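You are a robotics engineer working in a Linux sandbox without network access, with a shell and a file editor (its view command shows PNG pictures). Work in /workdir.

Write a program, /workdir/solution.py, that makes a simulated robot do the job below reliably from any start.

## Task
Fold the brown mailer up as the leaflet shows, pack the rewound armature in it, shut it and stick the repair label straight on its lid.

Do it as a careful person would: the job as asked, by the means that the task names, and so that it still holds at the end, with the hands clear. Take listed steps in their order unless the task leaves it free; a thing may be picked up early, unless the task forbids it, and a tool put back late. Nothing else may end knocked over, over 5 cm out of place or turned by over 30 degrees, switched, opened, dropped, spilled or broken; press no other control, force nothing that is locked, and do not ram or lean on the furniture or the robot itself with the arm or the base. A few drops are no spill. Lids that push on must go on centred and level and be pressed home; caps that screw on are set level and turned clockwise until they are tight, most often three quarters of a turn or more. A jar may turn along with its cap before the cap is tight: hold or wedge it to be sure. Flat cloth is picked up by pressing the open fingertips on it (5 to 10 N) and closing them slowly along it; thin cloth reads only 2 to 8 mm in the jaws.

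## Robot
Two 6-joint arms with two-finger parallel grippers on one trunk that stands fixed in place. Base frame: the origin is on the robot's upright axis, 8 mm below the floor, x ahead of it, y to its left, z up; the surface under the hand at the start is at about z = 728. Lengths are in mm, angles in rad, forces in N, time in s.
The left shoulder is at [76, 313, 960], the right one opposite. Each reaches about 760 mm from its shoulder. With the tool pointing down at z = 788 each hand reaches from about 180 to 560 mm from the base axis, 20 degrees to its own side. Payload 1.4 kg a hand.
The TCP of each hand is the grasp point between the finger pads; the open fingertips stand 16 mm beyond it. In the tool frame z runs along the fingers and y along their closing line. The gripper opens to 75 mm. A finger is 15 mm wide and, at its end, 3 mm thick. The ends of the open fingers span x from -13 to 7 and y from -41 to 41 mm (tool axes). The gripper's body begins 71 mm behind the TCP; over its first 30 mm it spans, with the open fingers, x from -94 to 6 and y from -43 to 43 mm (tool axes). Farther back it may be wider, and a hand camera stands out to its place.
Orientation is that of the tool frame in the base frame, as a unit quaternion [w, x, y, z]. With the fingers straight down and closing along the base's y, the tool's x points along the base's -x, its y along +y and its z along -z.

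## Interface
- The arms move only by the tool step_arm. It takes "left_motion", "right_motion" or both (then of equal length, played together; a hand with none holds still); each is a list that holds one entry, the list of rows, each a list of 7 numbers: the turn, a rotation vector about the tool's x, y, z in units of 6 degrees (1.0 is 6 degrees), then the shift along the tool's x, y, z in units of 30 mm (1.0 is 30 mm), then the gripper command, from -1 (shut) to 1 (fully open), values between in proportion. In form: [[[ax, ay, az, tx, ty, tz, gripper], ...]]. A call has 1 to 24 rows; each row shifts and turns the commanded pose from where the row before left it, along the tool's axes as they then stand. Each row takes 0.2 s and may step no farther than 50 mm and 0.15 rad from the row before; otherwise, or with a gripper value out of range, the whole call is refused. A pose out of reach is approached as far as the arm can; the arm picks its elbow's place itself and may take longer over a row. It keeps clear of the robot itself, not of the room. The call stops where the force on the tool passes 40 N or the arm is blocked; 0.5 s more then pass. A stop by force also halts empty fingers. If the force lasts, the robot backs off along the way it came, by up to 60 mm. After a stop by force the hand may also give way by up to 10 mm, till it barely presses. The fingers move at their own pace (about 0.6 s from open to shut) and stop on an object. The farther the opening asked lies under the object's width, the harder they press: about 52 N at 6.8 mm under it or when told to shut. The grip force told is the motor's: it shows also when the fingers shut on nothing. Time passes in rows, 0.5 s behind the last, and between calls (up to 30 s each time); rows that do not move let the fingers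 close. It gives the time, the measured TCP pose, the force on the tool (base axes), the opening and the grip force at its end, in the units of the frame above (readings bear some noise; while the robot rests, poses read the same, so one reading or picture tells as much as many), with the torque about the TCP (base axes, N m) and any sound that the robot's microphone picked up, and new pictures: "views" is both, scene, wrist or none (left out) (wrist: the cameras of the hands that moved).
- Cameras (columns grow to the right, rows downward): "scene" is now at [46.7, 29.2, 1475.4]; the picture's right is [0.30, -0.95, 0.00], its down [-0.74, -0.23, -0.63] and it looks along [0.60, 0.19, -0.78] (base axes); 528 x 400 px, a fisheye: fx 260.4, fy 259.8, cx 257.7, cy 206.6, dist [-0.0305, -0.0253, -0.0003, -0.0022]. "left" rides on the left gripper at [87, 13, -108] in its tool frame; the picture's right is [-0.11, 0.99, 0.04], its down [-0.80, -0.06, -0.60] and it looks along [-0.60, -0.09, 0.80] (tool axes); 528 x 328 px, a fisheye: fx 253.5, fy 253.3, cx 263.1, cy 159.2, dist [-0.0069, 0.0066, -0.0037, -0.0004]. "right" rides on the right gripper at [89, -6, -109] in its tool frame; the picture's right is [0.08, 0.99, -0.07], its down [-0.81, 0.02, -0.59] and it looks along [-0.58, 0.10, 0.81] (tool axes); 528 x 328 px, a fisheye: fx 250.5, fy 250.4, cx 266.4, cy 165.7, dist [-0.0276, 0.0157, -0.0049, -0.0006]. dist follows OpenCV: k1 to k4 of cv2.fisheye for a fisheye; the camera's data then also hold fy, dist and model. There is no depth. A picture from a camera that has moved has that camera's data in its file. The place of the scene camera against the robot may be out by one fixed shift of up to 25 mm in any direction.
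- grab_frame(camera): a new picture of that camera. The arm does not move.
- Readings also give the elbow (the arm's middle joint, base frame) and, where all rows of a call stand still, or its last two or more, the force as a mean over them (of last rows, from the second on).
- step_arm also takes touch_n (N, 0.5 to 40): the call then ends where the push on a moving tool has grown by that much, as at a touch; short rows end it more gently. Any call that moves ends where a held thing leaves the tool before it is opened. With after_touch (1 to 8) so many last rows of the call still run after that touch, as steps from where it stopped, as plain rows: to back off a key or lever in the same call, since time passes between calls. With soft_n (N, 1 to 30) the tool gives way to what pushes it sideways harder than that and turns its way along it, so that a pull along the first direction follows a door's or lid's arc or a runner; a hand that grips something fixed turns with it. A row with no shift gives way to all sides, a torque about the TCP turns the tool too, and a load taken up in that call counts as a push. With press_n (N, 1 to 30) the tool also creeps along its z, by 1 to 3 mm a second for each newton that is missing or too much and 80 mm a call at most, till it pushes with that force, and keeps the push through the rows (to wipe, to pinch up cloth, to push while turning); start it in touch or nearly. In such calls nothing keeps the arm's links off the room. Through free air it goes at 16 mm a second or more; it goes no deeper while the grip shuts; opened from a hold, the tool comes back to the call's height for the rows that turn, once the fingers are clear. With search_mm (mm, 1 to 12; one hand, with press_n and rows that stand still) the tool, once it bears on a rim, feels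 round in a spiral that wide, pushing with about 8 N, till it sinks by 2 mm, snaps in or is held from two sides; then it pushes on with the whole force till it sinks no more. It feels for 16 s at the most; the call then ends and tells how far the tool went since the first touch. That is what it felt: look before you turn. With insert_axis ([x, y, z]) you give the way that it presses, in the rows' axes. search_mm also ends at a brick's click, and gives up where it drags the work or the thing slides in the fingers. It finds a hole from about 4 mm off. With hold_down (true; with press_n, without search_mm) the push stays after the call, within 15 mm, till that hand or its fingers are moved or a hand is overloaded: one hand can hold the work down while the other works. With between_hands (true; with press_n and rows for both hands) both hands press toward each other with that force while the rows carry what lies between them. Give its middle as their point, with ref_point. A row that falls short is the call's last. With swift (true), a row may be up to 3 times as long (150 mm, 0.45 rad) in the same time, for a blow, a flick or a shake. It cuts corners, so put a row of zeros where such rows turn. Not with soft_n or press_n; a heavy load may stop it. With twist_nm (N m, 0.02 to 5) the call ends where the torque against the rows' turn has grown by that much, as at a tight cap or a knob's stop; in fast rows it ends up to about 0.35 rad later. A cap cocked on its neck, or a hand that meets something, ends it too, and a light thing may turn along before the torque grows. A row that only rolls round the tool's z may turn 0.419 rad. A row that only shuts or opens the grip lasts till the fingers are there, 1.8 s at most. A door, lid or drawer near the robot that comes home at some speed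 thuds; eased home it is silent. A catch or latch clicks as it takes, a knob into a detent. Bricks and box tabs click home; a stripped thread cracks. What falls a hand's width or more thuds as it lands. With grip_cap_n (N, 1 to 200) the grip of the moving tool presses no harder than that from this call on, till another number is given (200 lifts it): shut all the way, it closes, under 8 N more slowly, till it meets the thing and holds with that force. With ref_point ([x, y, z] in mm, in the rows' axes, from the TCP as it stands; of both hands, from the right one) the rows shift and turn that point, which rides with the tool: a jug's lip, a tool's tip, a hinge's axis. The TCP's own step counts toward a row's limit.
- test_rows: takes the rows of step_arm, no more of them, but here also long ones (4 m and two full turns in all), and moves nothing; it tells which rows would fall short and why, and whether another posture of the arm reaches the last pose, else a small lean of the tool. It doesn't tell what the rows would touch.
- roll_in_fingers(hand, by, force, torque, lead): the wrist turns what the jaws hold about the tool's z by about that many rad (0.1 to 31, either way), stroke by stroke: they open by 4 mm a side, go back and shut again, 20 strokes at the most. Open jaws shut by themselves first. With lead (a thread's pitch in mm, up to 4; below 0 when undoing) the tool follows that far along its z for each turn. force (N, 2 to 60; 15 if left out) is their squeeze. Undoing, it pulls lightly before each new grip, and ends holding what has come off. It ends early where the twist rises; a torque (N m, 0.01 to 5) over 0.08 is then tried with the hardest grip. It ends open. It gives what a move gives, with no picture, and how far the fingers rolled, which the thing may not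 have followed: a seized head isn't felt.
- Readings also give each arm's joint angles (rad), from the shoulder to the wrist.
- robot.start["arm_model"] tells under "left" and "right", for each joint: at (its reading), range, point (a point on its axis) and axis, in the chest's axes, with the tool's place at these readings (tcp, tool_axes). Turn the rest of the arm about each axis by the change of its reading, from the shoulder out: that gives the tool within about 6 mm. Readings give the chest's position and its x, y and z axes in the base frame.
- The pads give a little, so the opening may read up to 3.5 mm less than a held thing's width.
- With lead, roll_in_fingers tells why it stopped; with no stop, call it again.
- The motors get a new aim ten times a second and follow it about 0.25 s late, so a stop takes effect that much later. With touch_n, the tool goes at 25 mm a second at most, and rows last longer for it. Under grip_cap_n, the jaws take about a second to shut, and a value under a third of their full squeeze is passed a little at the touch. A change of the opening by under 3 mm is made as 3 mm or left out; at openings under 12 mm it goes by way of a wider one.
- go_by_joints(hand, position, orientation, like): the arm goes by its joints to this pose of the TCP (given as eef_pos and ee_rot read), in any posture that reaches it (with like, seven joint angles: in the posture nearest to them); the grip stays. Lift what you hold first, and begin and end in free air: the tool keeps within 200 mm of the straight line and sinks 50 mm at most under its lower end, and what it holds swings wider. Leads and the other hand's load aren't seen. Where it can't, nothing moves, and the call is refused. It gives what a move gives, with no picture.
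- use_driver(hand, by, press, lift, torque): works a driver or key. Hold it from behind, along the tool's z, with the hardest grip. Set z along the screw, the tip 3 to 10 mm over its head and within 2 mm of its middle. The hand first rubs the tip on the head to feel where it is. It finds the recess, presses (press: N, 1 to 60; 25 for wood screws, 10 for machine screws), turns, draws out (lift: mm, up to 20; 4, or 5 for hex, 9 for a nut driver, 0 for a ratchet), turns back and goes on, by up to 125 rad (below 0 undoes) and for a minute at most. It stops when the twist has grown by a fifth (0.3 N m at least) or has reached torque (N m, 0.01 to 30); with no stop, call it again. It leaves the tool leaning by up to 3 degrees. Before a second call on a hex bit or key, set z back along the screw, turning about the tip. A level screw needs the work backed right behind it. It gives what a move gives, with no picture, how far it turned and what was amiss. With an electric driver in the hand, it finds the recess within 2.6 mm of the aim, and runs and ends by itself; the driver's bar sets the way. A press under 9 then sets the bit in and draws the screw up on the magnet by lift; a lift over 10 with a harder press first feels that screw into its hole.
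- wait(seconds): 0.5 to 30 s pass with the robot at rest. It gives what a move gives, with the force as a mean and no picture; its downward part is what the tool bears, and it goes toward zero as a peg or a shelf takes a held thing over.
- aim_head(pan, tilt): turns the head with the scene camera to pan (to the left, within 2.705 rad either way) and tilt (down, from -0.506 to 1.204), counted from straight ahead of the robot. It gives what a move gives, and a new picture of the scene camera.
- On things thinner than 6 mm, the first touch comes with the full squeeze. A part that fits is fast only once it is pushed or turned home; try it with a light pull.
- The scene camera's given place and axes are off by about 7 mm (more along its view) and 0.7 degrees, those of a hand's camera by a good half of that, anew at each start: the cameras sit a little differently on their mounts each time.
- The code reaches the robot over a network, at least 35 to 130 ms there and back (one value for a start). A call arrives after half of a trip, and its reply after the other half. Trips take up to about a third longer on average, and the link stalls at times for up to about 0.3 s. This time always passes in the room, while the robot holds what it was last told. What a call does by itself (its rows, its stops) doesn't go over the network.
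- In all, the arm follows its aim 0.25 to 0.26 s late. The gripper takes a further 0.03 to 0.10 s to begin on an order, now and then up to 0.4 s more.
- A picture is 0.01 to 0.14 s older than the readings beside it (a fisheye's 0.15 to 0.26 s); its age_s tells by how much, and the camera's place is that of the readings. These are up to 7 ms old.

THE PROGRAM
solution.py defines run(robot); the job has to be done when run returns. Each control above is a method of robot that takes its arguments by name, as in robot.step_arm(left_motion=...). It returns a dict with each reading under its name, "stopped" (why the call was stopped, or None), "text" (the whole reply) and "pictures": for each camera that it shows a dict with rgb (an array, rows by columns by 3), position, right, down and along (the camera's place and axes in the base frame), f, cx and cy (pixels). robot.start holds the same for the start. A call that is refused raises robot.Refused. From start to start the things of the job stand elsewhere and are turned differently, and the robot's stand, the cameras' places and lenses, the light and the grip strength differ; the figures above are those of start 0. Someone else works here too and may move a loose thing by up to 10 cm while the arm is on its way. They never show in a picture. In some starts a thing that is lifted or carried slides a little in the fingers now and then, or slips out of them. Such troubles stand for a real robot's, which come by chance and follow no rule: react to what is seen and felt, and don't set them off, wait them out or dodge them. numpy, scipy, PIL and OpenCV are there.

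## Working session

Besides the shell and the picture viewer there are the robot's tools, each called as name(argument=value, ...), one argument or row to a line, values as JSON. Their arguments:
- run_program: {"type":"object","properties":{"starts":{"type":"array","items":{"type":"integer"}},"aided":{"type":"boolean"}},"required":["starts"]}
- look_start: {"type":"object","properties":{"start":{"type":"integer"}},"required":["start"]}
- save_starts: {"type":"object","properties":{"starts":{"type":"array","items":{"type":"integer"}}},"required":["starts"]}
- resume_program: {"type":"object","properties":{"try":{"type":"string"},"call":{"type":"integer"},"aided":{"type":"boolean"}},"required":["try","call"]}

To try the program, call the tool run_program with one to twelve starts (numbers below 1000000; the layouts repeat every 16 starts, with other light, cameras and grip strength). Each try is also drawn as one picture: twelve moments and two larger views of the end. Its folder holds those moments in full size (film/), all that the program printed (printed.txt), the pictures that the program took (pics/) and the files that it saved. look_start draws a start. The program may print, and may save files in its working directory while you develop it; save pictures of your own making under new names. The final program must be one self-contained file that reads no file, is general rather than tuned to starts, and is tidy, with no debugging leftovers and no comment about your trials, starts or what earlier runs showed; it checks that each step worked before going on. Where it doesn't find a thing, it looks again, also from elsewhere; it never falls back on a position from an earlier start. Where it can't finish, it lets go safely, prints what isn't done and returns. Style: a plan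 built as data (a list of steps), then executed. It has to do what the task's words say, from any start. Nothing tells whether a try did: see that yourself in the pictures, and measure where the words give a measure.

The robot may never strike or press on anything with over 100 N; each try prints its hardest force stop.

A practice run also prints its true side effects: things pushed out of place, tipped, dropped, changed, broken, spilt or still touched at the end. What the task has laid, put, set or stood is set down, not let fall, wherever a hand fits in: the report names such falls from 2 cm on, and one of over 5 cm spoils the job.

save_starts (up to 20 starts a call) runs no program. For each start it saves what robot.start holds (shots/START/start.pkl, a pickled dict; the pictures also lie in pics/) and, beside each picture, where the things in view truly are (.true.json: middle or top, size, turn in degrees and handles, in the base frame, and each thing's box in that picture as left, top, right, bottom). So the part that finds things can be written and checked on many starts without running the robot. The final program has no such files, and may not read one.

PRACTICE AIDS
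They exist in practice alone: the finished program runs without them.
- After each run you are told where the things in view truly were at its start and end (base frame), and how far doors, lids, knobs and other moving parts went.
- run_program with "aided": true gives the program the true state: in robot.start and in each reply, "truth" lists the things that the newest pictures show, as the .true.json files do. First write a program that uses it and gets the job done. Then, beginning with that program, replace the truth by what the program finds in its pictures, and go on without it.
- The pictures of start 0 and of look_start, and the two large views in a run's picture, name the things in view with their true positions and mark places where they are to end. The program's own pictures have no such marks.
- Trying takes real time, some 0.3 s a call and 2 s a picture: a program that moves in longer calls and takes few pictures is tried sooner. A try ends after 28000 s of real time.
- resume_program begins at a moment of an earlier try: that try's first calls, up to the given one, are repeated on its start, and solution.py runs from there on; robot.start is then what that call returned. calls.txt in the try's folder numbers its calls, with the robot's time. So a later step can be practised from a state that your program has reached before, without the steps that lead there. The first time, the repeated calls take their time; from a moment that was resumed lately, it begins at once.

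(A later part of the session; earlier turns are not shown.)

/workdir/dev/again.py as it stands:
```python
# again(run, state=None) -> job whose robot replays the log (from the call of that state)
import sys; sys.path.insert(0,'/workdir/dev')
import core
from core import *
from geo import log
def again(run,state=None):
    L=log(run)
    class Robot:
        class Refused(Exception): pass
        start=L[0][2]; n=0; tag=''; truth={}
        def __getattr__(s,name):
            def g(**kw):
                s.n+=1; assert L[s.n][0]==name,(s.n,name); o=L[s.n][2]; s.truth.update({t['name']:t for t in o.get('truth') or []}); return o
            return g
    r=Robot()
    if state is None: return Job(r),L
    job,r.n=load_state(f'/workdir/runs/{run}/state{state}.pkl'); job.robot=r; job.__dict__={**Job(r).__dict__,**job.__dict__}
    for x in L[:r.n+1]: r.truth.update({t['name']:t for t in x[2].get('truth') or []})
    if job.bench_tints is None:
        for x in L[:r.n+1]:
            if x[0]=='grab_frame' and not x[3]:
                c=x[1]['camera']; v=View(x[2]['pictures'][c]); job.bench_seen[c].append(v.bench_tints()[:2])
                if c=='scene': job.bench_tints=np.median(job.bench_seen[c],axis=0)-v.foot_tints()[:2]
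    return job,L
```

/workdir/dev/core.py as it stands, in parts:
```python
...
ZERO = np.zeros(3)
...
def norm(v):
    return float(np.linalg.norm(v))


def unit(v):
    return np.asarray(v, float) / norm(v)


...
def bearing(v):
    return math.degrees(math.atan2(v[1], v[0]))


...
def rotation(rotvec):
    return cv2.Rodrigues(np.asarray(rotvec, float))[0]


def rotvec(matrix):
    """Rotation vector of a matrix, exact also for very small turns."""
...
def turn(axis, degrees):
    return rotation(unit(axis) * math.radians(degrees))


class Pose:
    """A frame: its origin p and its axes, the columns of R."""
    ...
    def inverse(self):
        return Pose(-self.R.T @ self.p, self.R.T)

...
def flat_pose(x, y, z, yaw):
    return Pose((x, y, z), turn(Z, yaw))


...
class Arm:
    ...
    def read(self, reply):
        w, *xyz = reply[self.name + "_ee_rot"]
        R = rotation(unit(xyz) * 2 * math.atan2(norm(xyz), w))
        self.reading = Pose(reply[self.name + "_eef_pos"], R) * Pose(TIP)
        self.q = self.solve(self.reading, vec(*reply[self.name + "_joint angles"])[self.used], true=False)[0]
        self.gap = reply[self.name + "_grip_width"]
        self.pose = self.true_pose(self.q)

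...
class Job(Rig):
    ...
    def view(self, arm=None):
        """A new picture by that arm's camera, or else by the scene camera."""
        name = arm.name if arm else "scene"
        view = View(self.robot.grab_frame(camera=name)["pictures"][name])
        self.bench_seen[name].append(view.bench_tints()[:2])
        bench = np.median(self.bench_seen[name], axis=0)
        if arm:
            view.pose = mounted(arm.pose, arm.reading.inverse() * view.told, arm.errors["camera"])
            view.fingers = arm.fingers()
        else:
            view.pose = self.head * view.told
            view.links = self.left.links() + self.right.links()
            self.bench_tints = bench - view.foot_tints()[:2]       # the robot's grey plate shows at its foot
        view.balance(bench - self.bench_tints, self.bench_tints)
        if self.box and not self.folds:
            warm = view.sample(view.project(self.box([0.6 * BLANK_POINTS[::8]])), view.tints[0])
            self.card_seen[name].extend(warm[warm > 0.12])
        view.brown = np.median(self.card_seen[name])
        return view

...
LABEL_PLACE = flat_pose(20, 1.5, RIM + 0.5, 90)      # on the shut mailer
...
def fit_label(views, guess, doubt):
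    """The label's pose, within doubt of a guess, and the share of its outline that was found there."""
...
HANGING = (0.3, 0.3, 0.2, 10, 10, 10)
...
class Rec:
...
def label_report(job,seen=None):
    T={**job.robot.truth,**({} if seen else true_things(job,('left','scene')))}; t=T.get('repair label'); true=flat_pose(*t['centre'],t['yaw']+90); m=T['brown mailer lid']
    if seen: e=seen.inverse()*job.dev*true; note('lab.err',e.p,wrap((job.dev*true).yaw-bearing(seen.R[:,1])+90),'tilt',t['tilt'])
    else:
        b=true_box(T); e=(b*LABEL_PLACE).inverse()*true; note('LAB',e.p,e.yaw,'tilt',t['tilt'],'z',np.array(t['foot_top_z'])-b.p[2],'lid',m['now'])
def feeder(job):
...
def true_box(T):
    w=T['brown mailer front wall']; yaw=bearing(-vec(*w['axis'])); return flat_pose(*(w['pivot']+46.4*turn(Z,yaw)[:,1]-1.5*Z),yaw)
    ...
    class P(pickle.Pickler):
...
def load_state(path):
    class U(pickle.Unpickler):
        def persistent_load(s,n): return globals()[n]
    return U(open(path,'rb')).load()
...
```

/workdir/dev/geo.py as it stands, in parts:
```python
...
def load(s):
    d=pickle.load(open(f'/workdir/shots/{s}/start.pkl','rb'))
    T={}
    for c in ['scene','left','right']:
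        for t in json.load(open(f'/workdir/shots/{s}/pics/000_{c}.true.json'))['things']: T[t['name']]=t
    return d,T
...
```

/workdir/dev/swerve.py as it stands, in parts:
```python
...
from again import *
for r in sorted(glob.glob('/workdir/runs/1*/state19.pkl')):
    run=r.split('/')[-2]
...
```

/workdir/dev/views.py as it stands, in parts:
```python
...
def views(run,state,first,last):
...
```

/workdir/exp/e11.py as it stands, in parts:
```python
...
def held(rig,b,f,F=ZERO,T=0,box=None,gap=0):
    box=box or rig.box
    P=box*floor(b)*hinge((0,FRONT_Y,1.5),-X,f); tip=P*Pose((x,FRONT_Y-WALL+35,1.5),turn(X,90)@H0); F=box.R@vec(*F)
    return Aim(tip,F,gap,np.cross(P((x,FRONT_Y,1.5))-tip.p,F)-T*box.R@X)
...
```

run_program(
  starts=[93,51,54,53,50,59],
  aided=true,
)

```text
start 93: the program ran to its end; ended at 866 s after 618 calls; force stops 0; side effects: none; picture: runs/125_start93/film.png
truly, at the start (base frame, mm): brown mailer middle [517.0, 95.0, 718.0], turned 148.0 degrees; rewound armature middle [639.0, 310.0, 734.0], turned -92.0 degrees; brown mailer inside top [515.0, 91.0, 719.0], turned 148.0 degrees; repair label middle [467.0, -336.0, 792.0], turned -75.0 degrees; label feeder middle [515.0, -323.0, 754.0], turned -75.0 degrees; brown mailer right inner wall middle [354.0, 198.0, 718.0], turned to -0.0 degrees (shut 90.0, open 0.0); brown mailer right wall top middle [381.0, 181.0, 718.0], turned to -0.0 degrees (shut 90.0, open 0.0); brown mailer right front ear middle [460.0, 219.0, 718.0], turned to -0.0 degrees (shut 90.0, open 0.0); brown mailer right outer wall middle [409.0, 163.0, 718.0], turned to -0.0 degrees (shut 90.0, open 0.0); brown mailer tuck flap middle [399.0, -92.0, 718.0], turned to -0.0 degrees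 (shut 90.0, open 0.0)
truly, at the end (base frame, mm): repair label middle [388.0, 26.0, 776.0], turned -67.0 degrees; brown mailer left wall top middle [351.0, 137.0, 776.0], turned to 93.9 degrees (shut 90.0, open 0.0); brown mailer left outer wall middle [350.0, 140.0, 747.0], turned to 89.6 degrees (shut 90.0, open 0.0); brown mailer left lid wing middle [356.0, 129.0, 753.0], turned to 91.9 degrees (shut 90.0, open 0.0); brown mailer left inner wall middle [352.0, 133.0, 748.0], turned to 85.4 degrees (shut 90.0, open 0.0); label feeder middle [514.0, -325.0, 754.0], turned -73.0 degrees; brown mailer lid middle [383.0, 47.0, 774.0], turned to 91.5 degrees (shut 90.0, open 0.0); brown mailer back wall middle [426.0, 62.0, 747.0], turned to 91.3 degrees (shut 90.0, open 0.0); brown mailer front wall middle [338.0, 31.0, 747.0], turned to 89.1 degrees (shut 90.0, open 0.0); brown mailer right wall top middle [414.0, -43.0, 776.0], turned to 93.9 degrees (shut 90.0, open 0.0); brown mailer right outer wall middle [415.0, -46.0, 747.0], turned to 89.6 degrees (shut 90.0, open 0.0); brown mailer right inner wall middle [413.0, -40.0, 748.0], turned to 85.3 degrees (shut 90.0, open 0.0); brown mailer right lid wing middle [413.0, -34.0, 753.0], turned to 92.4 degrees (shut 90.0, open 0.0)
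truly, parts that move: brown mailer right inner wall turns from 90 (shut) to 0 (open) degrees: -0 at the start, -0 to 111 on the way, 85.3 at the end; brown mailer right wall top turns from 90 (shut) to 0 (open) degrees: -0 at the start, -0 to 98.2 on the way, 93.9 at the end; brown mailer right front ear turns from 90 (shut) to 0 (open) degrees: -0 at the start, -20.2 to 168.1 on the way, 89.9 at the end; brown mailer right outer wall turns from 90 (shut) to 0 (open) degrees: -0 at the start, -0 to 90.5 on the way, 89.6 at the end; brown mailer tuck flap turns from 90 (shut) to 0 (open) degrees: -0 at the start, -1.5 to 125.7 on the way, 88.1 at the end; brown mailer back wall turns from 90 (shut) to 0 (open) degrees: -0 at the start, -0 to 146.9 on the way, 91.3 at the end; brown mailer right back ear turns from 90 (shut) to 0 (open) degrees: 0 at the start, -25.5 to 152.1 on the way, 89.4 at the end; brown mailer front wall turns from 90 (shut) to 0 (open) degrees: 0 at the start, 0 to 145.4 on the way, 89.1 at the end

start 51: the program ran to its end; ended at 861 s after 609 calls; force stops 0; side effects: none; picture: runs/125_start51/film.png
truly, at the start (base frame, mm): brown mailer middle [380.0, 21.0, 729.0], turned 110.0 degrees; rewound armature middle [446.0, 264.0, 746.0], turned 77.0 degrees; brown mailer inside top [377.0, 19.0, 731.0], turned 110.0 degrees; repair label middle [336.0, -315.0, 803.0], turned -94.0 degrees; brown mailer left back ear middle [351.0, -113.0, 729.0], turned to 0.0 degrees (shut 90.0, open 0.0); brown mailer left lid wing middle [277.0, -133.0, 729.0], turned to 0.0 degrees (shut 90.0, open 0.0); brown mailer back wall middle [309.0, -6.0, 729.0], turned to -0.0 degrees (shut 90.0, open 0.0); brown mailer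 lid middle [239.0, -31.0, 729.0], turned to -0.0 degrees (shut 90.0, open 0.0); brown mailer left outer wall middle [425.0, -99.0, 729.0], turned to -0.0 degrees (shut 90.0, open 0.0); brown mailer left wall top middle [436.0, -130.0, 729.0], turned to -0.0 degrees (shut 90.0, open 0.0); brown mailer left inner wall middle [447.0, -160.0, 729.0], turned to -0.0 degrees (shut 90.0, open 0.0); brown mailer tuck flap middle [173.0, -56.0, 729.0], turned to -0.0 degrees (shut 90.0, open 0.0); brown mailer right back ear middle [271.0, 103.0, 729.0], turned to 0.0 degrees (shut 90.0, open 0.0); brown mailer right lid wing middle [202.0, 70.0, 729.0], turned to 0.0 degrees (shut 90.0, open 0.0); brown mailer left front ear middle [490.0, -61.0, 729.0], turned to -0.0 degrees (shut 90.0, open 0.0); brown mailer right outer wall middle [336.0, 141.0, 729.0], turned to -0.0 degrees (shut 90.0, open 0.0)
truly, at the end (base frame, mm): repair label middle [396.0, 63.0, 788.0], turned -88.0 degrees; label feeder middle [385.0, -319.0, 765.0], turned -94.0 degrees; brown mailer left wall top middle [389.0, 176.0, 788.0], turned to 90.7 degrees (shut 90.0, open 0.0); brown mailer left outer wall middle [389.0, 179.0, 759.0], turned to 89.5 degrees (shut 90.0, open 0.0); brown mailer left lid wing middle [391.0, 167.0, 765.0], turned to 91.3 degrees (shut 90.0, open 0.0); brown mailer left inner wall middle [389.0, 172.0, 759.0], turned to 88.6 degrees (shut 90.0, open 0.0); brown mailer lid middle [395.0, 81.0, 786.0], turned to 91.5 degrees (shut 90.0, open 0.0); brown mailer front wall middle [348.0, 78.0, 758.0], turned to 89.1 degrees (shut 90.0, open 0.0); brown mailer back wall middle [440.0, 83.0, 759.0], turned to 91.3 degrees (shut 90.0, open 0.0); brown mailer right wall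 top middle [400.0, -14.0, 788.0], turned to 93.7 degrees (shut 90.0, open 0.0); brown mailer right outer wall middle [400.0, -17.0, 759.0], turned to 89.5 degrees (shut 90.0, open 0.0); brown mailer right inner wall middle [399.0, -10.0, 759.0], turned to 85.6 degrees (shut 90.0, open 0.0); leaflet middle [693.0, 132.0, 860.0], turned -77.0 degrees
truly, parts that move: brown mailer left back ear turns from 90 (shut) to 0 (open) degrees: 0 at the start, -22.6 to 146.8 on the way, 89.4 at the end; brown mailer left lid wing turns from 90 (shut) to 0 (open) degrees: 0 at the start, -0.1 to 172 on the way, 91.3 at the end; brown mailer back wall turns from 90 (shut) to 0 (open) degrees: -0 at the start, -0 to 146 on the way, 91.3 at the end; brown mailer lid turns from 90 (shut) to 0 (open) degrees: -0 at the start, -1.9 to 91.5 on the way, 91.5 at the end; brown mailer left outer wall turns from 90 (shut) to 0 (open) degrees: -0 at the start, -0 to 90.4 on the way, 89.5 at the end; brown mailer left wall top turns from 90 (shut) to 0 (open) degrees: -0 at the start, -1.4 to 98.6 on the way, 90.7 at the end; brown mailer left inner wall turns from 90 (shut) to 0 (open) degrees: -0 at the start, -0.8 to 100.9 on the way, 88.6 at the end; brown mailer tuck flap turns from 90 (shut) to 0 (open) degrees: -0 at the start, -1.5 to 128 on the way, 88.1 at the end

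start 54: the program ran to its end; ended at 864 s after 596 calls; force stops 0; side effects: none; picture: runs/125_start54/film.png
truly, at the start (base frame, mm): brown mailer middle [466.0, 95.0, 713.0], turned 26.0 degrees; rewound armature middle [578.0, 438.0, 730.0], turned -109.0 degrees; brown mailer inside top [464.0, 99.0, 715.0], turned 26.0 degrees; repair label middle [635.0, -89.0, 787.0], turned -108.0 degrees; brown mailer tuck flap middle [368.0, 294.0, 713.0], turned to -0.0 degrees (shut 90.0, open 0.0)
truly, at the end (base frame, mm): brown mailer middle [387.0, 58.0, 713.0], turned -71.0 degrees; repair label middle [394.0, 36.0, 773.0], turned -71.0 degrees; brown mailer left wall top middle [356.0, 148.0, 772.0], turned to 93.9 degrees (shut 90.0, open 0.0); brown mailer left outer wall middle [355.0, 151.0, 743.0], turned to 89.6 degrees (shut 90.0, open 0.0); brown mailer left inner wall middle [358.0, 144.0, 743.0], turned to 85.4 degrees (shut 90.0, open 0.0); brown mailer left lid wing middle [361.0, 140.0, 749.0], turned to 92.5 degrees (shut 90.0, open 0.0); brown mailer lid middle [387.0, 58.0, 770.0], turned to 91.5 degrees (shut 90.0, open 0.0); brown mailer back wall middle [430.0, 73.0, 743.0], turned to 91.3 degrees (shut 90.0, open 0.0); brown mailer front wall middle [342.0, 43.0, 743.0], turned to 89.1 degrees (shut 90.0, open 0.0); brown mailer right wall top middle [417.0, -32.0, 772.0], turned to 92.6 degrees (shut 90.0, open 0.0); brown mailer right outer wall middle [418.0, -35.0, 743.0], turned to 89.5 degrees (shut 90.0, open 0.0); brown mailer right inner wall middle [416.0, -29.0, 743.0], turned to 86.7 degrees (shut 90.0, open 0.0); label feeder middle [682.0, -104.0, 749.0], turned -107.0 degrees
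truly, parts that move: brown mailer tuck flap turns from 90 (shut) to 0 (open) degrees: -0 at the start, -1.1 to 128.3 on the way, 88.1 at the end; brown mailer lid turns from 90 (shut) to 0 (open) degrees: -0 at the start, -0.8 to 91.5 on the way, 91.5 at the end; brown mailer left lid wing turns from 90 (shut) to 0 (open) degrees: 0 at the start, -0.2 to 172 on the way, 92.5 at the end; brown mailer right lid wing turns from 90 (shut) to 0 (open) degrees: 0 at the start, -1 to 172 on the way, 91.6 at the end; brown mailer back wall turns from 90 (shut) to 0 (open) degrees: -0 at the start, -0 to 146.2 on the way, 91.3 at the end; brown mailer left back ear turns from 90 (shut) to 0 (open) degrees: 0 at the start, -23.6 to 151.6 on the way, 89.4 at the end; brown mailer left outer wall turns from 90 (shut) to 0 (open) degrees: -0 at the start, -0.1 to 90.4 on the way, 89.6 at the end; brown mailer left wall top turns from 90 (shut) to 0 (open) degrees: -0 at the start, -0 to 98.9 on the way, 93.9 at the end

start 53: the program ran to its end; ended at 874 s after 607 calls; force stops 0; side effects: none; picture: runs/125_start53/film.png
truly, at the start (base frame, mm): brown mailer middle [292.0, -140.0, 723.0], turned 114.0 degrees; rewound armature middle [335.0, 195.0, 740.0], turned 60.0 degrees; brown mailer inside top [289.0, -142.0, 725.0], turned 114.0 degrees; repair label middle [468.0, -492.0, 797.0], turned -56.0 degrees; brown mailer right outer wall middle [241.0, -23.0, 723.0], turned to -0.0 degrees (shut 90.0, open 0.0); brown mailer right wall top middle [228.0, 7.0, 723.0], turned to -0.0 degrees (shut 90.0, open 0.0); brown mailer right front ear middle [314.0, -5.0, 723.0], turned to -0.0 degrees (shut 90.0, open 0.0); brown mailer right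 inner wall middle [215.0, 36.0, 723.0], turned to 0.0 degrees (shut 90.0, open 0.0); brown mailer right back ear middle [178.0, -65.0, 723.0], turned to 0.0 degrees (shut 90.0, open 0.0); brown mailer front wall middle [362.0, -110.0, 723.0], turned to -0.0 degrees (shut 90.0, open 0.0); brown mailer back wall middle [223.0, -171.0, 723.0], turned to -0.0 degrees (shut 90.0, open 0.0); brown mailer lid middle [154.0, -201.0, 723.0], turned to -0.0 degrees (shut 90.0, open 0.0); brown mailer left front ear middle [407.0, -216.0, 723.0], turned to -0.0 degrees (shut 90.0, open 0.0); brown mailer left outer wall middle [344.0, -258.0, 723.0], turned to -0.0 degrees (shut 90.0, open 0.0); brown mailer left back ear middle [270.0, -276.0, 723.0], turned to 0.0 degrees (shut 90.0, open 0.0); brown mailer left wall top middle [357.0, -288.0, 723.0], turned to -0.0 degrees (shut 90.0, open 0.0)
truly, at the end (base frame, mm): brown mailer middle [386.0, 46.0, 723.0], turned -77.0 degrees; repair label middle [391.0, 24.0, 782.0], turned -78.0 degrees; brown mailer left wall top middle [365.0, 138.0, 783.0], turned to 87.7 degrees (shut 90.0, open 0.0); brown mailer left outer wall middle [364.0, 142.0, 753.0], turned to 89.5 degrees (shut 90.0, open 0.0); brown mailer left inner wall middle [365.0, 135.0, 754.0], turned to 91.6 degrees (shut 90.0, open 0.0); brown mailer left lid wing middle [368.0, 130.0, 759.0], turned to 91.6 degrees (shut 90.0, open 0.0); label feeder middle [510.0, -464.0, 759.0], turned -56.0 degrees; brown mailer lid middle [386.0, 46.0, 780.0], turned to 91.5 degrees (shut 90.0, open 0.0); brown mailer back wall middle [431.0, 56.0, 753.0], turned to 91.3 degrees (shut 90.0, open 0.0); brown mailer front wall middle [340.0, 35.0, 753.0], turned to 89.1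 degrees (shut 90.0, open 0.0); brown mailer right wall top middle [408.0, -47.0, 782.0], turned to 90.5 degrees (shut 90.0, open 0.0); brown mailer right outer wall middle [408.0, -50.0, 753.0], turned to 89.5 degrees (shut 90.0, open 0.0); brown mailer right inner wall middle [407.0, -43.0, 754.0], turned to 88.8 degrees (shut 90.0, open 0.0); leaflet middle [716.0, -171.0, 855.0], turned -93.0 degrees
truly, parts that move: brown mailer right outer wall turns from 90 (shut) to 0 (open) degrees: -0 at the start, -0 to 90.4 on the way, 89.5 at the end; brown mailer right wall top turns from 90 (shut) to 0 (open) degrees: -0 at the start, -0 to 96.9 on the way, 90.5 at the end; brown mailer right front ear turns from 90 (shut) to 0 (open) degrees: -0 at the start, -16.6 to 169.3 on the way, 89.4 at the end; brown mailer right inner wall turns from 90 (shut) to 0 (open) degrees: 0 at the start, 0 to 111.2 on the way, 88.8 at the end; brown mailer right back ear turns from 90 (shut) to 0 (open) degrees: 0 at the start, -20.4 to 152.2 on the way, 89.4 at the end; brown mailer front wall turns from 90 (shut) to 0 (open) degrees: -0 at the start, -0 to 144.1 on the way, 89.1 at the end; brown mailer back wall turns from 90 (shut) to 0 (open) degrees: -0 at the start, -0 to 145.1 on the way, 91.3 at the end; brown mailer lid turns from 90 (shut) to 0 (open) degrees: -0 at the start, -1.4 to 91.5 on the way, 91.5 at the end

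start 50: the program ran to its end; ended at 892 s after 613 calls; force stops 0; side effects: none; picture: runs/125_start50/film.png
truly, at the start (base frame, mm): brown mailer middle [406.0, 101.0, 727.0], turned -117.0 degrees; rewound armature middle [595.0, 276.0, 743.0], turned 64.0 degrees; brown mailer inside top [410.0, 99.0, 728.0], turned -117.0 degrees; repair label middle [546.0, -177.0, 801.0], turned -86.0 degrees; brown mailer left front ear middle [392.0, 237.0, 727.0], turned to -0.0 degrees (shut 90.0, open 0.0); brown mailer left inner wall middle [494.0, 272.0, 727.0], turned to -0.0 degrees (shut 90.0, open 0.0); brown mailer left wall top middle [480.0, 244.0, 727.0], turned to -0.0 degrees (shut 90.0, open 0.0); brown mailer left outer wall middle [465.0, 215.0, 727.0], turned to -0.0 degrees (shut 90.0, open 0.0); label feeder middle [596.0, -173.0, 763.0], turned -86.0 degrees; brown mailer front wall middle [339.0, 135.0, 727.0], turned to 0.0 degrees (shut 90.0, open 0.0)
truly, at the end (base frame, mm): repair label middle [392.0, 156.0, 785.0], turned -87.0 degrees; brown mailer left wall top middle [384.0, 270.0, 786.0], turned to 94.7 degrees (shut 90.0, open 0.0); brown mailer left lid wing middle [386.0, 261.0, 762.0], turned to 91.1 degrees (shut 90.0, open 0.0); brown mailer left outer wall middle [384.0, 273.0, 757.0], turned to 89.6 degrees (shut 90.0, open 0.0); brown mailer left inner wall middle [384.0, 266.0, 757.0], turned to 84.5 degrees (shut 90.0, open 0.0); brown mailer left back ear middle [410.0, 271.0, 754.0], turned to 89.4 degrees (shut 90.0, open 0.0); brown mailer lid middle [389.0, 175.0, 784.0], turned to 91.5 degrees (shut 90.0, open 0.0); brown mailer front wall middle [342.0, 172.0, 756.0], turned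 to 89.1 degrees (shut 90.0, open 0.0); brown mailer back wall middle [435.0, 177.0, 756.0], turned to 91.3 degrees (shut 90.0, open 0.0); brown mailer right wall top middle [394.0, 80.0, 786.0], turned to 86.9 degrees (shut 90.0, open 0.0); brown mailer right inner wall middle [394.0, 83.0, 758.0], turned to 92.4 degrees (shut 90.0, open 0.0); brown mailer right outer wall middle [394.0, 76.0, 757.0], turned to 89.5 degrees (shut 90.0, open 0.0); label feeder middle [596.0, -173.0, 763.0], turned -86.0 degrees
truly, parts that move: brown mailer left front ear turns from 90 (shut) to 0 (open) degrees: -0 at the start, -15.4 to 172 on the way, 89.4 at the end; brown mailer left inner wall turns from 90 (shut) to 0 (open) degrees: -0 at the start, -1.5 to 110.1 on the way, 84.5 at the end; brown mailer left wall top turns from 90 (shut) to 0 (open) degrees: -0 at the start, -1.6 to 98.5 on the way, 94.7 at the end; brown mailer left outer wall turns from 90 (shut) to 0 (open) degrees: -0 at the start, -0.1 to 90.4 on the way, 89.6 at the end; brown mailer front wall turns from 90 (shut) to 0 (open) degrees: 0 at the start, 0 to 143.7 on the way, 89.1 at the end; brown mailer back wall turns from 90 (shut) to 0 (open) degrees: -0 at the start, -0 to 144.7 on the way, 91.3 at the end; brown mailer left back ear turns from 90 (shut) to 0 (open) degrees: 0 at the start, -19 to 141 on the way, 89.4 at the end; brown mailer right front ear turns from 90 (shut) to 0 (open) degrees: -0 at the start, -15.4 to 164.2 on the way, 89.4 at the end

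start 59: the program ran to its end; ended at 847 s after 600 calls; force stops 0; side effects: none; picture: runs/125_start59/film.png
truly, at the start (base frame, mm): brown mailer middle [415.0, 197.0, 724.0], turned -62.0 degrees; rewound armature middle [351.0, 507.0, 740.0], turned -169.0 degrees; brown mailer inside top [418.0, 199.0, 725.0], turned -62.0 degrees; repair label middle [581.0, -209.0, 798.0], turned -53.0 degrees; brown mailer left outer wall middle [355.0, 310.0, 724.0], turned to -0.0 degrees (shut 90.0, open 0.0); brown mailer right front ear middle [403.0, 61.0, 724.0], turned to -0.0 degrees (shut 90.0, open 0.0); brown mailer left wall top middle [339.0, 339.0, 724.0], turned to -0.0 degrees (shut 90.0, open 0.0); brown mailer left front ear middle [295.0, 264.0, 724.0], turned to -0.0 degrees (shut 90.0, open 0.0); brown mailer left inner wall middle [324.0, 368.0, 724.0], turned to -0.0 degrees (shut 90.0, open 0.0); brown mailer front wall middle [348.0, 162.0, 724.0], turned to 0.0 degrees (shut 90.0, open 0.0); brown mailer left back ear middle [427.0, 334.0, 724.0], turned to 0.0 degrees (shut 90.0, open 0.0); brown mailer back wall middle [482.0, 233.0, 724.0], turned to -0.0 degrees (shut 90.0, open 0.0); brown mailer right outer wall middle [475.0, 84.0, 724.0], turned to -0.0 degrees (shut 90.0, open 0.0); brown mailer left lid wing middle [497.0, 363.0, 724.0], turned to 0.0 degrees (shut 90.0, open 0.0); brown mailer right wall top middle [490.0, 55.0, 724.0], turned to -0.0 degrees (shut 90.0, open 0.0); brown mailer right inner wall middle [505.0, 27.0, 724.0], turned to -0.0 degrees (shut 90.0, open 0.0)
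truly, at the end (base frame, mm): repair label middle [403.0, 87.0, 782.0], turned -60.0 degrees; brown mailer left wall top middle [348.0, 188.0, 783.0], turned to 93.8 degrees (shut 90.0, open 0.0); brown mailer left outer wall middle [347.0, 191.0, 754.0], turned to 89.6 degrees (shut 90.0, open 0.0); brown mailer left lid wing middle [354.0, 181.0, 759.0], turned to 92.5 degrees (shut 90.0, open 0.0); brown mailer left inner wall middle [350.0, 185.0, 754.0], turned to 85.5 degrees (shut 90.0, open 0.0); brown mailer lid middle [395.0, 106.0, 781.0], turned to 91.5 degrees (shut 90.0, open 0.0); brown mailer back wall middle [435.0, 128.0, 754.0], turned to 91.3 degrees (shut 90.0, open 0.0); brown mailer front wall middle [354.0, 82.0, 753.0], turned to 89.1 degrees (shut 90.0, open 0.0); brown mailer right wall top middle [442.0, 23.0, 783.0], turned to 91.6 degrees (shut 90.0, open 0.0); brown mailer right inner wall middle [440.0, 26.0, 754.0], turned to 87.7 degrees (shut 90.0, open 0.0); brown mailer right outer wall middle [444.0, 20.0, 754.0], turned to 89.5 degrees (shut 90.0, open 0.0); label feeder middle [621.0, -179.0, 760.0], turned -53.0 degrees
truly, parts that move: brown mailer left outer wall turns from 90 (shut) to 0 (open) degrees: -0 at the start, -1.7 to 90.4 on the way, 89.6 at the end; brown mailer right front ear turns from 90 (shut) to 0 (open) degrees: -0 at the start, -14.5 to 166.3 on the way, 89.9 at the end; brown mailer left wall top turns from 90 (shut) to 0 (open) degrees: -0 at the start, -0.6 to 98.7 on the way, 93.8 at the end; brown mailer left front ear turns from 90 (shut) to 0 (open) degrees: -0 at the start, -14.5 to 171.5 on the way, 89.4 at the end; brown mailer left inner wall turns from 90 (shut) to 0 (open) degrees: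 -0 at the start, -0.3 to 111 on the way, 85.5 at the end; brown mailer front wall turns from 90 (shut) to 0 (open) degrees: 0 at the start, 0 to 143.4 on the way, 89.1 at the end; brown mailer left back ear turns from 90 (shut) to 0 (open) degrees: 0 at the start, -22.2 to 150.2 on the way, 89.4 at the end; brown mailer back wall turns from 90 (shut) to 0 (open) degrees: -0 at the start, -0 to 145.9 on the way, 91.3 at the end
```

```bash
cd /workdir && grep -h "3:turn" runs/125_*/out.txt | cut -c1-260; grep -c "" runs/125_*/out.txt | tr '\n' ' '; echo; grep -ho "UNR[^|#]*" runs/125_*/out.txt | cut -c1-150; tail -4 runs/125_start93/out.txt | cut -c1-900; for d in runs/125_*; do grep -o "label \[[^|]*| lab.err[^|]*" $d/out.txt | cut -d'|' -f2 | tr '\n' ' '; grep -o "on lid[^|]*| LAB[^t]*" $d/out.txt | tr '\n' ' '; echo; done
```

```text
bB0:0,6,0(1,3) | aC16:-4,-11,-3R(10,-18) | bB54:10,-7,5R(9,59) | cA31:5,-13,-1R(12,-21) | #74 3:turn_sideways (368, 60, -14) err 1,-2,-0 | 
Ab0:3,-0,1(7,5) | Ba-81:2,2,-2(-8,-5) | CD-42:-2,2,-2(-21,-4) | UNR slide_blank:1160r(10, 0, 'plate') UNR slide_blank:1169r(10, 0, 'plate') #66 3:turn_sideways (327, 78, -14) err 1,-2,1 | 
Ab0:8,-4,0R(-2,-9) | Ba-90:3,-2,1LR(16,-6) | CD-39:-2,1,4R(19,-0) | #68 3:turn_sideways (346, -36, -10) | 
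Ba-0:29,39,2L(-19,20) | CD-43:0,6,4(3,7) | cA-4:4,-5,-1(-24,-9) | #51 3:turn_sideways (353, -6, -16) err 1,-2,-0 | 
cA0:3,1,0(-0,3) | cA47:3,0,2(-2,-15) | #44 3:turn_sideways (369, 21, -13) err 2,-1,-0 | 
Dc0:-1,3,1(-2,6) | Dc-24:-4,7,2(23,7) | Ab-56:3,4,-4L(18,16) | Ba-36:2,1,3(0,5) | CD-47:-1,2,-1(11,12) | #67 3:turn_sideways (358, 23, -14) | 
runs/125_start50/out.txt:21 runs/125_start51/out.txt:21 runs/125_start53/out.txt:21 runs/125_start54/out.txt:21 runs/125_start59/out.txt:21 runs/125_start93/out.txt:21 
UNR push_ear:1436l(29, 0, 'plate') UNR push_ear:1437l(28, 0, 'plate') 
UNR grip_back:1479l(14, 1, '4') UNR grip_back:1480l(10, 0, '4') 
UNR slide_blank:1160r(10, 0, 'plate') UNR slide_blank:1169r(10, 0, 'plate') 
UNR push_ear:1436l(17, 0, 'plate') UNR push_ear:1437l(16, 0, 'plate') 
UNR push_ear:1436l(18, 0, 'plate') UNR push_ear:1437l(15, 0, 'plate') 
UNR push_ear:1436l(18, 0, 'plate') UNR push_ear:1437l(15, 0, 'plate') 
UNR bend_flap:1828l(17, 9, '34') UNR bend_flap:1830l(17, 9, '34') 
UNR push_ear:1436l(22, 0, 'plate') UNR push_ear:1437l(19, 0, 'plate') 
UNR push_ear:1436l(19, 0, 'plate') UNR push_ear:1437l(18, 0, 'plate') 
UNR NEAR roll_side:r9 
label [480. -335.2 791.4] 15.6 0.88 1.00 | lab.err [0.3 1. -0. ] -0.4 tilt 0 | pinch [24, 26, 28, 24, 8, -93, 16, 29, 15, 2] | 50 [395. 50. 715.9] -72.0 |  look tuck=88(110) | label [479.6 -337.1 791.4] 15.4 0.89 1.00 | lab.err [1.2 2.7 0. ] -0.2 tilt 0 | peel [1.2 -31.6 41. ] 0.3 | behind 0.2 | feeder [514.0, -325.0, 754.0] [489.0, -333.0, 874.0] 50 | #559 17:take_label (382, 46, -70) | 
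 look tuck=88(110) | in hand [1.4 3.5 -1.9] [2.7 21.2 -1.7] 0.7 | lab.err [-0.1 -1.8 -1.4] -0.9 tilt 40 | in hand [-0.1 0.9 0.9] [-0.2 0.1 -0. ] 0.8 | lab.err [-0.3 -2.5 -2.9] -1.1 tilt 40 | on lid [-1.8 -0.2 0.1] 4.0 0.8 | LAB [-3. -0. 4.5] 3.7 tilt 3 z [58.5 73.5] lid 91.4 | LAB [-3. -0. 4.5] 3.7 tilt 3 z [58.5 73.5] lid 91.4 | #599 18:lay_label (382, 46, -70) | 
 look tuck=88(110) | on lid [-2.2 0.2 0.1] 3.7 1.0 | LAB [-3.3 -0.9 -1.5] 3.7 tilt 3 z [57.5 61.5] lid 91.5 | #618 19:press_label (382, 46, -70) | 
cpu 94.4 | 
 lab.err [-1.2 2.1 -0.6] 0.2 tilt 0  on lid [2.6 2.7 4.8] -1.9 0.9 | LAB [2.2 0.5 8.5] -0.9  on lid [0.5 1.9 0.5] -0.8 1.0 | LAB [0.2 1.6 -1.5] 0.1  
 lab.err [-1.3 0. -0.4] 0.3 tilt 0  on lid [0.4 2.6 1.3] -0.8 0.9 | LAB [-0.7 2.6 6.5] -0.9  on lid [0.5 2. 0.3] -1.2 1.0 | LAB [-0.7 2.6 -0.5] -0.9  
 lab.err [1.7 5.8 -0.5] 0.5 tilt 0   lab.err [1.9 5.4 -0.4] 0.1 tilt 0  on lid [-0.7 0.6 0.5] -0.7 0.9 | LAB [-1.6 -1.3 7.5] -0.3  on lid [-1.1 1.3 -0.5] -1.4 1.0 | LAB [-1.8 -2.2 -0.5] -1.3  
 lab.err [4.2 5.6 0.1] 0.0 tilt 0   lab.err [1.2 4.2 -0.9] 0.3 tilt 0  on lid [-1.6 -0.1 -1. ] 0.3 0.8 | LAB [-1.5 -2. 5.5] 0.4  on lid [-1.9 -1.4 -0.5] -0.2 1.0 | LAB [-1.8 -2.9 0.5] 0.4  
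 lab.err [5.1 0.3 -2.4] 0.1 tilt 0   lab.err [5.2 -0.4 -2.8] 0.1 tilt 0  on lid [-2.3 2.3 2.4] -0.4 0.9 | LAB [-3.6 0.8 6.5] 0.6  on lid [-1.9 3.2 2.7] -0.1 1.0 | LAB [-4.1 -0.1 -1.5] 0.6  
 lab.err [0.3 1. -0. ] -0.4 tilt 0   lab.err [1.2 2.7 0. ] -0.2 tilt 0  on lid [-1.8 -0.2 0.1] 4.0 0.8 | LAB [-3. -0. 4.5] 3.7  on lid [-2.2 0.2 0.1] 3.7 1.0 | LAB [-3.3 -0.9 -1.5] 3.7  
```

```bash
cd /workdir && cat > dev/swerve2.py <<'EOF'
import sys,os,glob,pickle; sys.path.insert(0,'/workdir/dev')
import core
from again import *
core.note=lambda *a:None
cache='/workdir/tmp/sw2.pkl'; D=pickle.load(open(cache,'rb')) if os.path.exists(cache) else {}
for r in sorted(glob.glob('/workdir/runs/1*/state19.pkl')):
    run=r.split('/')[-2]
    if run<'106' or run in D or not os.path.exists(r.replace('19.','1.')): continue
    job,L=again(run,18); n=job.robot.n; m=load_state(r)[1]; T=dict(job.robot.truth); h0=job.label_held; views=[]; laid=None; box=load_state(r)[0].box
    for i in range(n+1,m+1):
        nm,kw,o,tag=L[i]; T.update({t['name']:t for t in o.get('truth') or []})
        if nm!='grab_frame':
            for a in job.arms: a.read(o)
            continue
        t=T['repair label']; P=true_box(T)*LABEL_PLACE; e=P.inverse()*flat_pose(*t['centre'],t['yaw']+90)
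        if t['foot_top_z'][0]-P.p[2]<4.5 and t['tilt']<12:
            laid=laid or (e,job.right.pose); continue
        if kw['camera']=='left' and not tag:
            job.robot.n=i-1; views.append((job.view(job.left),job.right.pose,e,t['tilt']))
    (v1,_,_,_),(v2,hp,e,tilt)=views[-2:]; P=box*LABEL_PLACE
    seen,found=max((fit_label([v1,v2],P*Pose(e.p+dz*Z,e.R@turn(Y,tilt)),HANGING) for dz in (0,5)),key=lambda f:f[1])
    D[run]=dict(h0=(h0.p,h0.R),seen=((P.inverse()*seen).p,(P.inverse()*seen).R),hand=((P.inverse()*hp).p,(P.inverse()*hp).R),end=((P.inverse()*laid[1]).p,(P.inverse()*laid[1]).R),hover=e.yaw,laid=laid[0].yaw,found=found)
pickle.dump(D,open(cache,'wb'))
def least_turn(a,b):
    b=b*np.sign(a@b); c=np.cross(a,b); return rotation(unit(c)*math.asin(norm(c)))
for run,d in D.items():
    h0,seen,hd,end=(Pose(*d[k]) for k in('h0','seen','hand','end')); held=seen.inverse()*hd
    B=least_turn(held.R[:,1],Z); flat=B@held.R; E=least_turn(end.R[:,1],Z); pred=Pose(ZERO,E@end.R@flat.T).yaw
    print(run[:3],run[9:],'side %2d'%np.sign(h0.p[1]),'skew %3.0f>%3.0f'%(bearing(h0.R[:,2]),bearing(flat[:,2])),'bend',np.degrees(rotvec(B))[:2].round(),'grip',held.p.round(),'seen %.1f hover %.1f laid %.1f pred %.1f  diff %.1f'%(bearing(seen.R[:,1])-90,d['hover'],d['laid'],pred,d['laid']-pred))
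EOF
python3 dev/swerve2.py
```

```text
106 10 side -1 skew   0>  3 bend [-3.  6.] grip [-23. -31.  -5.] seen 0.4 hover -0.0 laid -2.0 pred -1.0  diff -1.0
106 2 side -1 skew   0>  2 bend [-3.  5.] grip [-18. -32.  -0.] seen 0.2 hover 0.3 laid -1.7 pred -1.0  diff -0.7
107 11 side -1 skew   0>  2 bend [-2.  7.] grip [-20. -22.  -4.] seen 1.9 hover 2.6 laid 0.6 pred 0.8  diff -0.2
107 15 side -1 skew   0>  3 bend [-2.  5.] grip [-20. -23.  -3.] seen 1.9 hover 1.3 laid 0.3 pred 1.1  diff -0.8
107 8 side  1 skew -12>-30 bend [3. 7.] grip [-28.  17.  -5.] seen -2.5 hover -2.7 laid 0.3 pred 0.4  diff -0.0
107 9 side -1 skew   0>  1 bend [-1.  8.] grip [-18. -25.  -3.] seen 2.4 hover 4.1 laid 1.1 pred 1.2  diff -0.1
108 12 side -1 skew  12> 16 bend [-3.  7.] grip [-19. -31.  -0.] seen 1.2 hover 1.7 laid -0.3 pred 0.9  diff -1.2
108 14 side -1 skew   0> -0 bend [-2.  6.] grip [-19. -24.  -2.] seen 2.0 hover 2.3 laid 0.3 pred 1.0  diff -0.6
108 32 side -1 skew   0>  2 bend [-2.  6.] grip [-23. -21.  -2.] seen 1.6 hover 2.3 laid 0.3 pred 1.0  diff -0.6
108 33 side -1 skew   0>  1 bend [-3.  7.] grip [-20. -32.  -4.] seen 1.4 hover 3.2 laid 0.6 pred 0.3  diff 0.3
111 35 side -1 skew  12> 30 bend [-2.  6.] grip [-23. -32.  -4.] seen 2.1 hover 3.1 laid -0.4 pred 0.7  diff -1.2
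111 36 side -1 skew   0>  2 bend [-3.  5.] grip [-21. -23.  -1.] seen 2.6 hover 1.9 laid -1.1 pred 0.5  diff -1.6
111 37 side -1 skew   0>  6 bend [-2.  6.] grip [-23. -24.  -3.] seen 1.0 hover 1.9 laid 0.9 pred 1.1  diff -0.2
111 39 side -1 skew   0>  2 bend [-2.  6.] grip [-23. -26.  -2.] seen 1.9 hover 2.2 laid 0.2 pred 0.8  diff -0.6
114 35 side -1 skew  12> 24 bend [-3.  6.] grip [-23. -29.  -2.] seen 2.3 hover 3.1 laid 0.1 pred 0.7  diff -0.5
114 36 side -1 skew  12> 17 bend [-3.  6.] grip [-22. -30.  -3.] seen 1.9 hover 2.4 laid 0.4 pred 0.9  diff -0.5
114 38 side -1 skew   0>  2 bend [  1. -34.] grip [-18. -27.   3.] seen 2.3 hover 2.7 laid 1.7 pred 1.9  diff -0.2
114 40 side  1 skew -12>-19 bend [3. 7.] grip [-23.  19.  -4.] seen -1.8 hover -1.4 laid 0.6 pred -0.3  diff 0.9
114 41 side -1 skew   0>  0 bend [ -2. -10.] grip [-20. -22.   1.] seen 3.0 hover 2.5 laid 0.5 pred 1.5  diff -0.9
114 45 side -1 skew   0>  3 bend [-2. -3.] grip [-20. -29.  -1.] seen 1.7 hover 1.9 laid -0.1 pred 0.8  diff -0.8
116 44 side -1 skew  12> 18 bend [-1.  8.] grip [-22. -33.  -5.] seen 2.3 hover 4.4 laid 0.4 pred 1.1  diff -0.7
125 50 side -1 skew  26> 26 bend [-3.  5.] grip [-20. -31.   1.] seen 1.1 hover 1.1 laid -0.9 pred 0.1  diff -0.9
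125 51 side -1 skew  12> 27 bend [-3.  7.] grip [-24. -27.  -2.] seen 1.5 hover 1.1 laid -0.9 pred 0.4  diff -1.3
125 53 side -1 skew   0>  4 bend [-3.  6.] grip [-18. -24.   1.] seen 1.6 hover 1.7 laid -0.3 pred 0.7  diff -1.0
125 54 side -1 skew   0>  3 bend [-2.  7.] grip [-20. -33.  -3.] seen 1.2 hover 2.4 laid 0.4 pred 0.6  diff -0.2
125 59 side -1 skew   0>  2 bend [-3. -5.] grip [-21. -20.  -1.] seen 0.9 hover 1.6 laid 0.6 pred 0.7  diff -0.1
125 93 side -1 skew   0>  1 bend [3. 6.] grip [-19. -33.  -3.] seen 1.6 hover 0.7 laid 3.7 pred 2.5  diff 1.2
```

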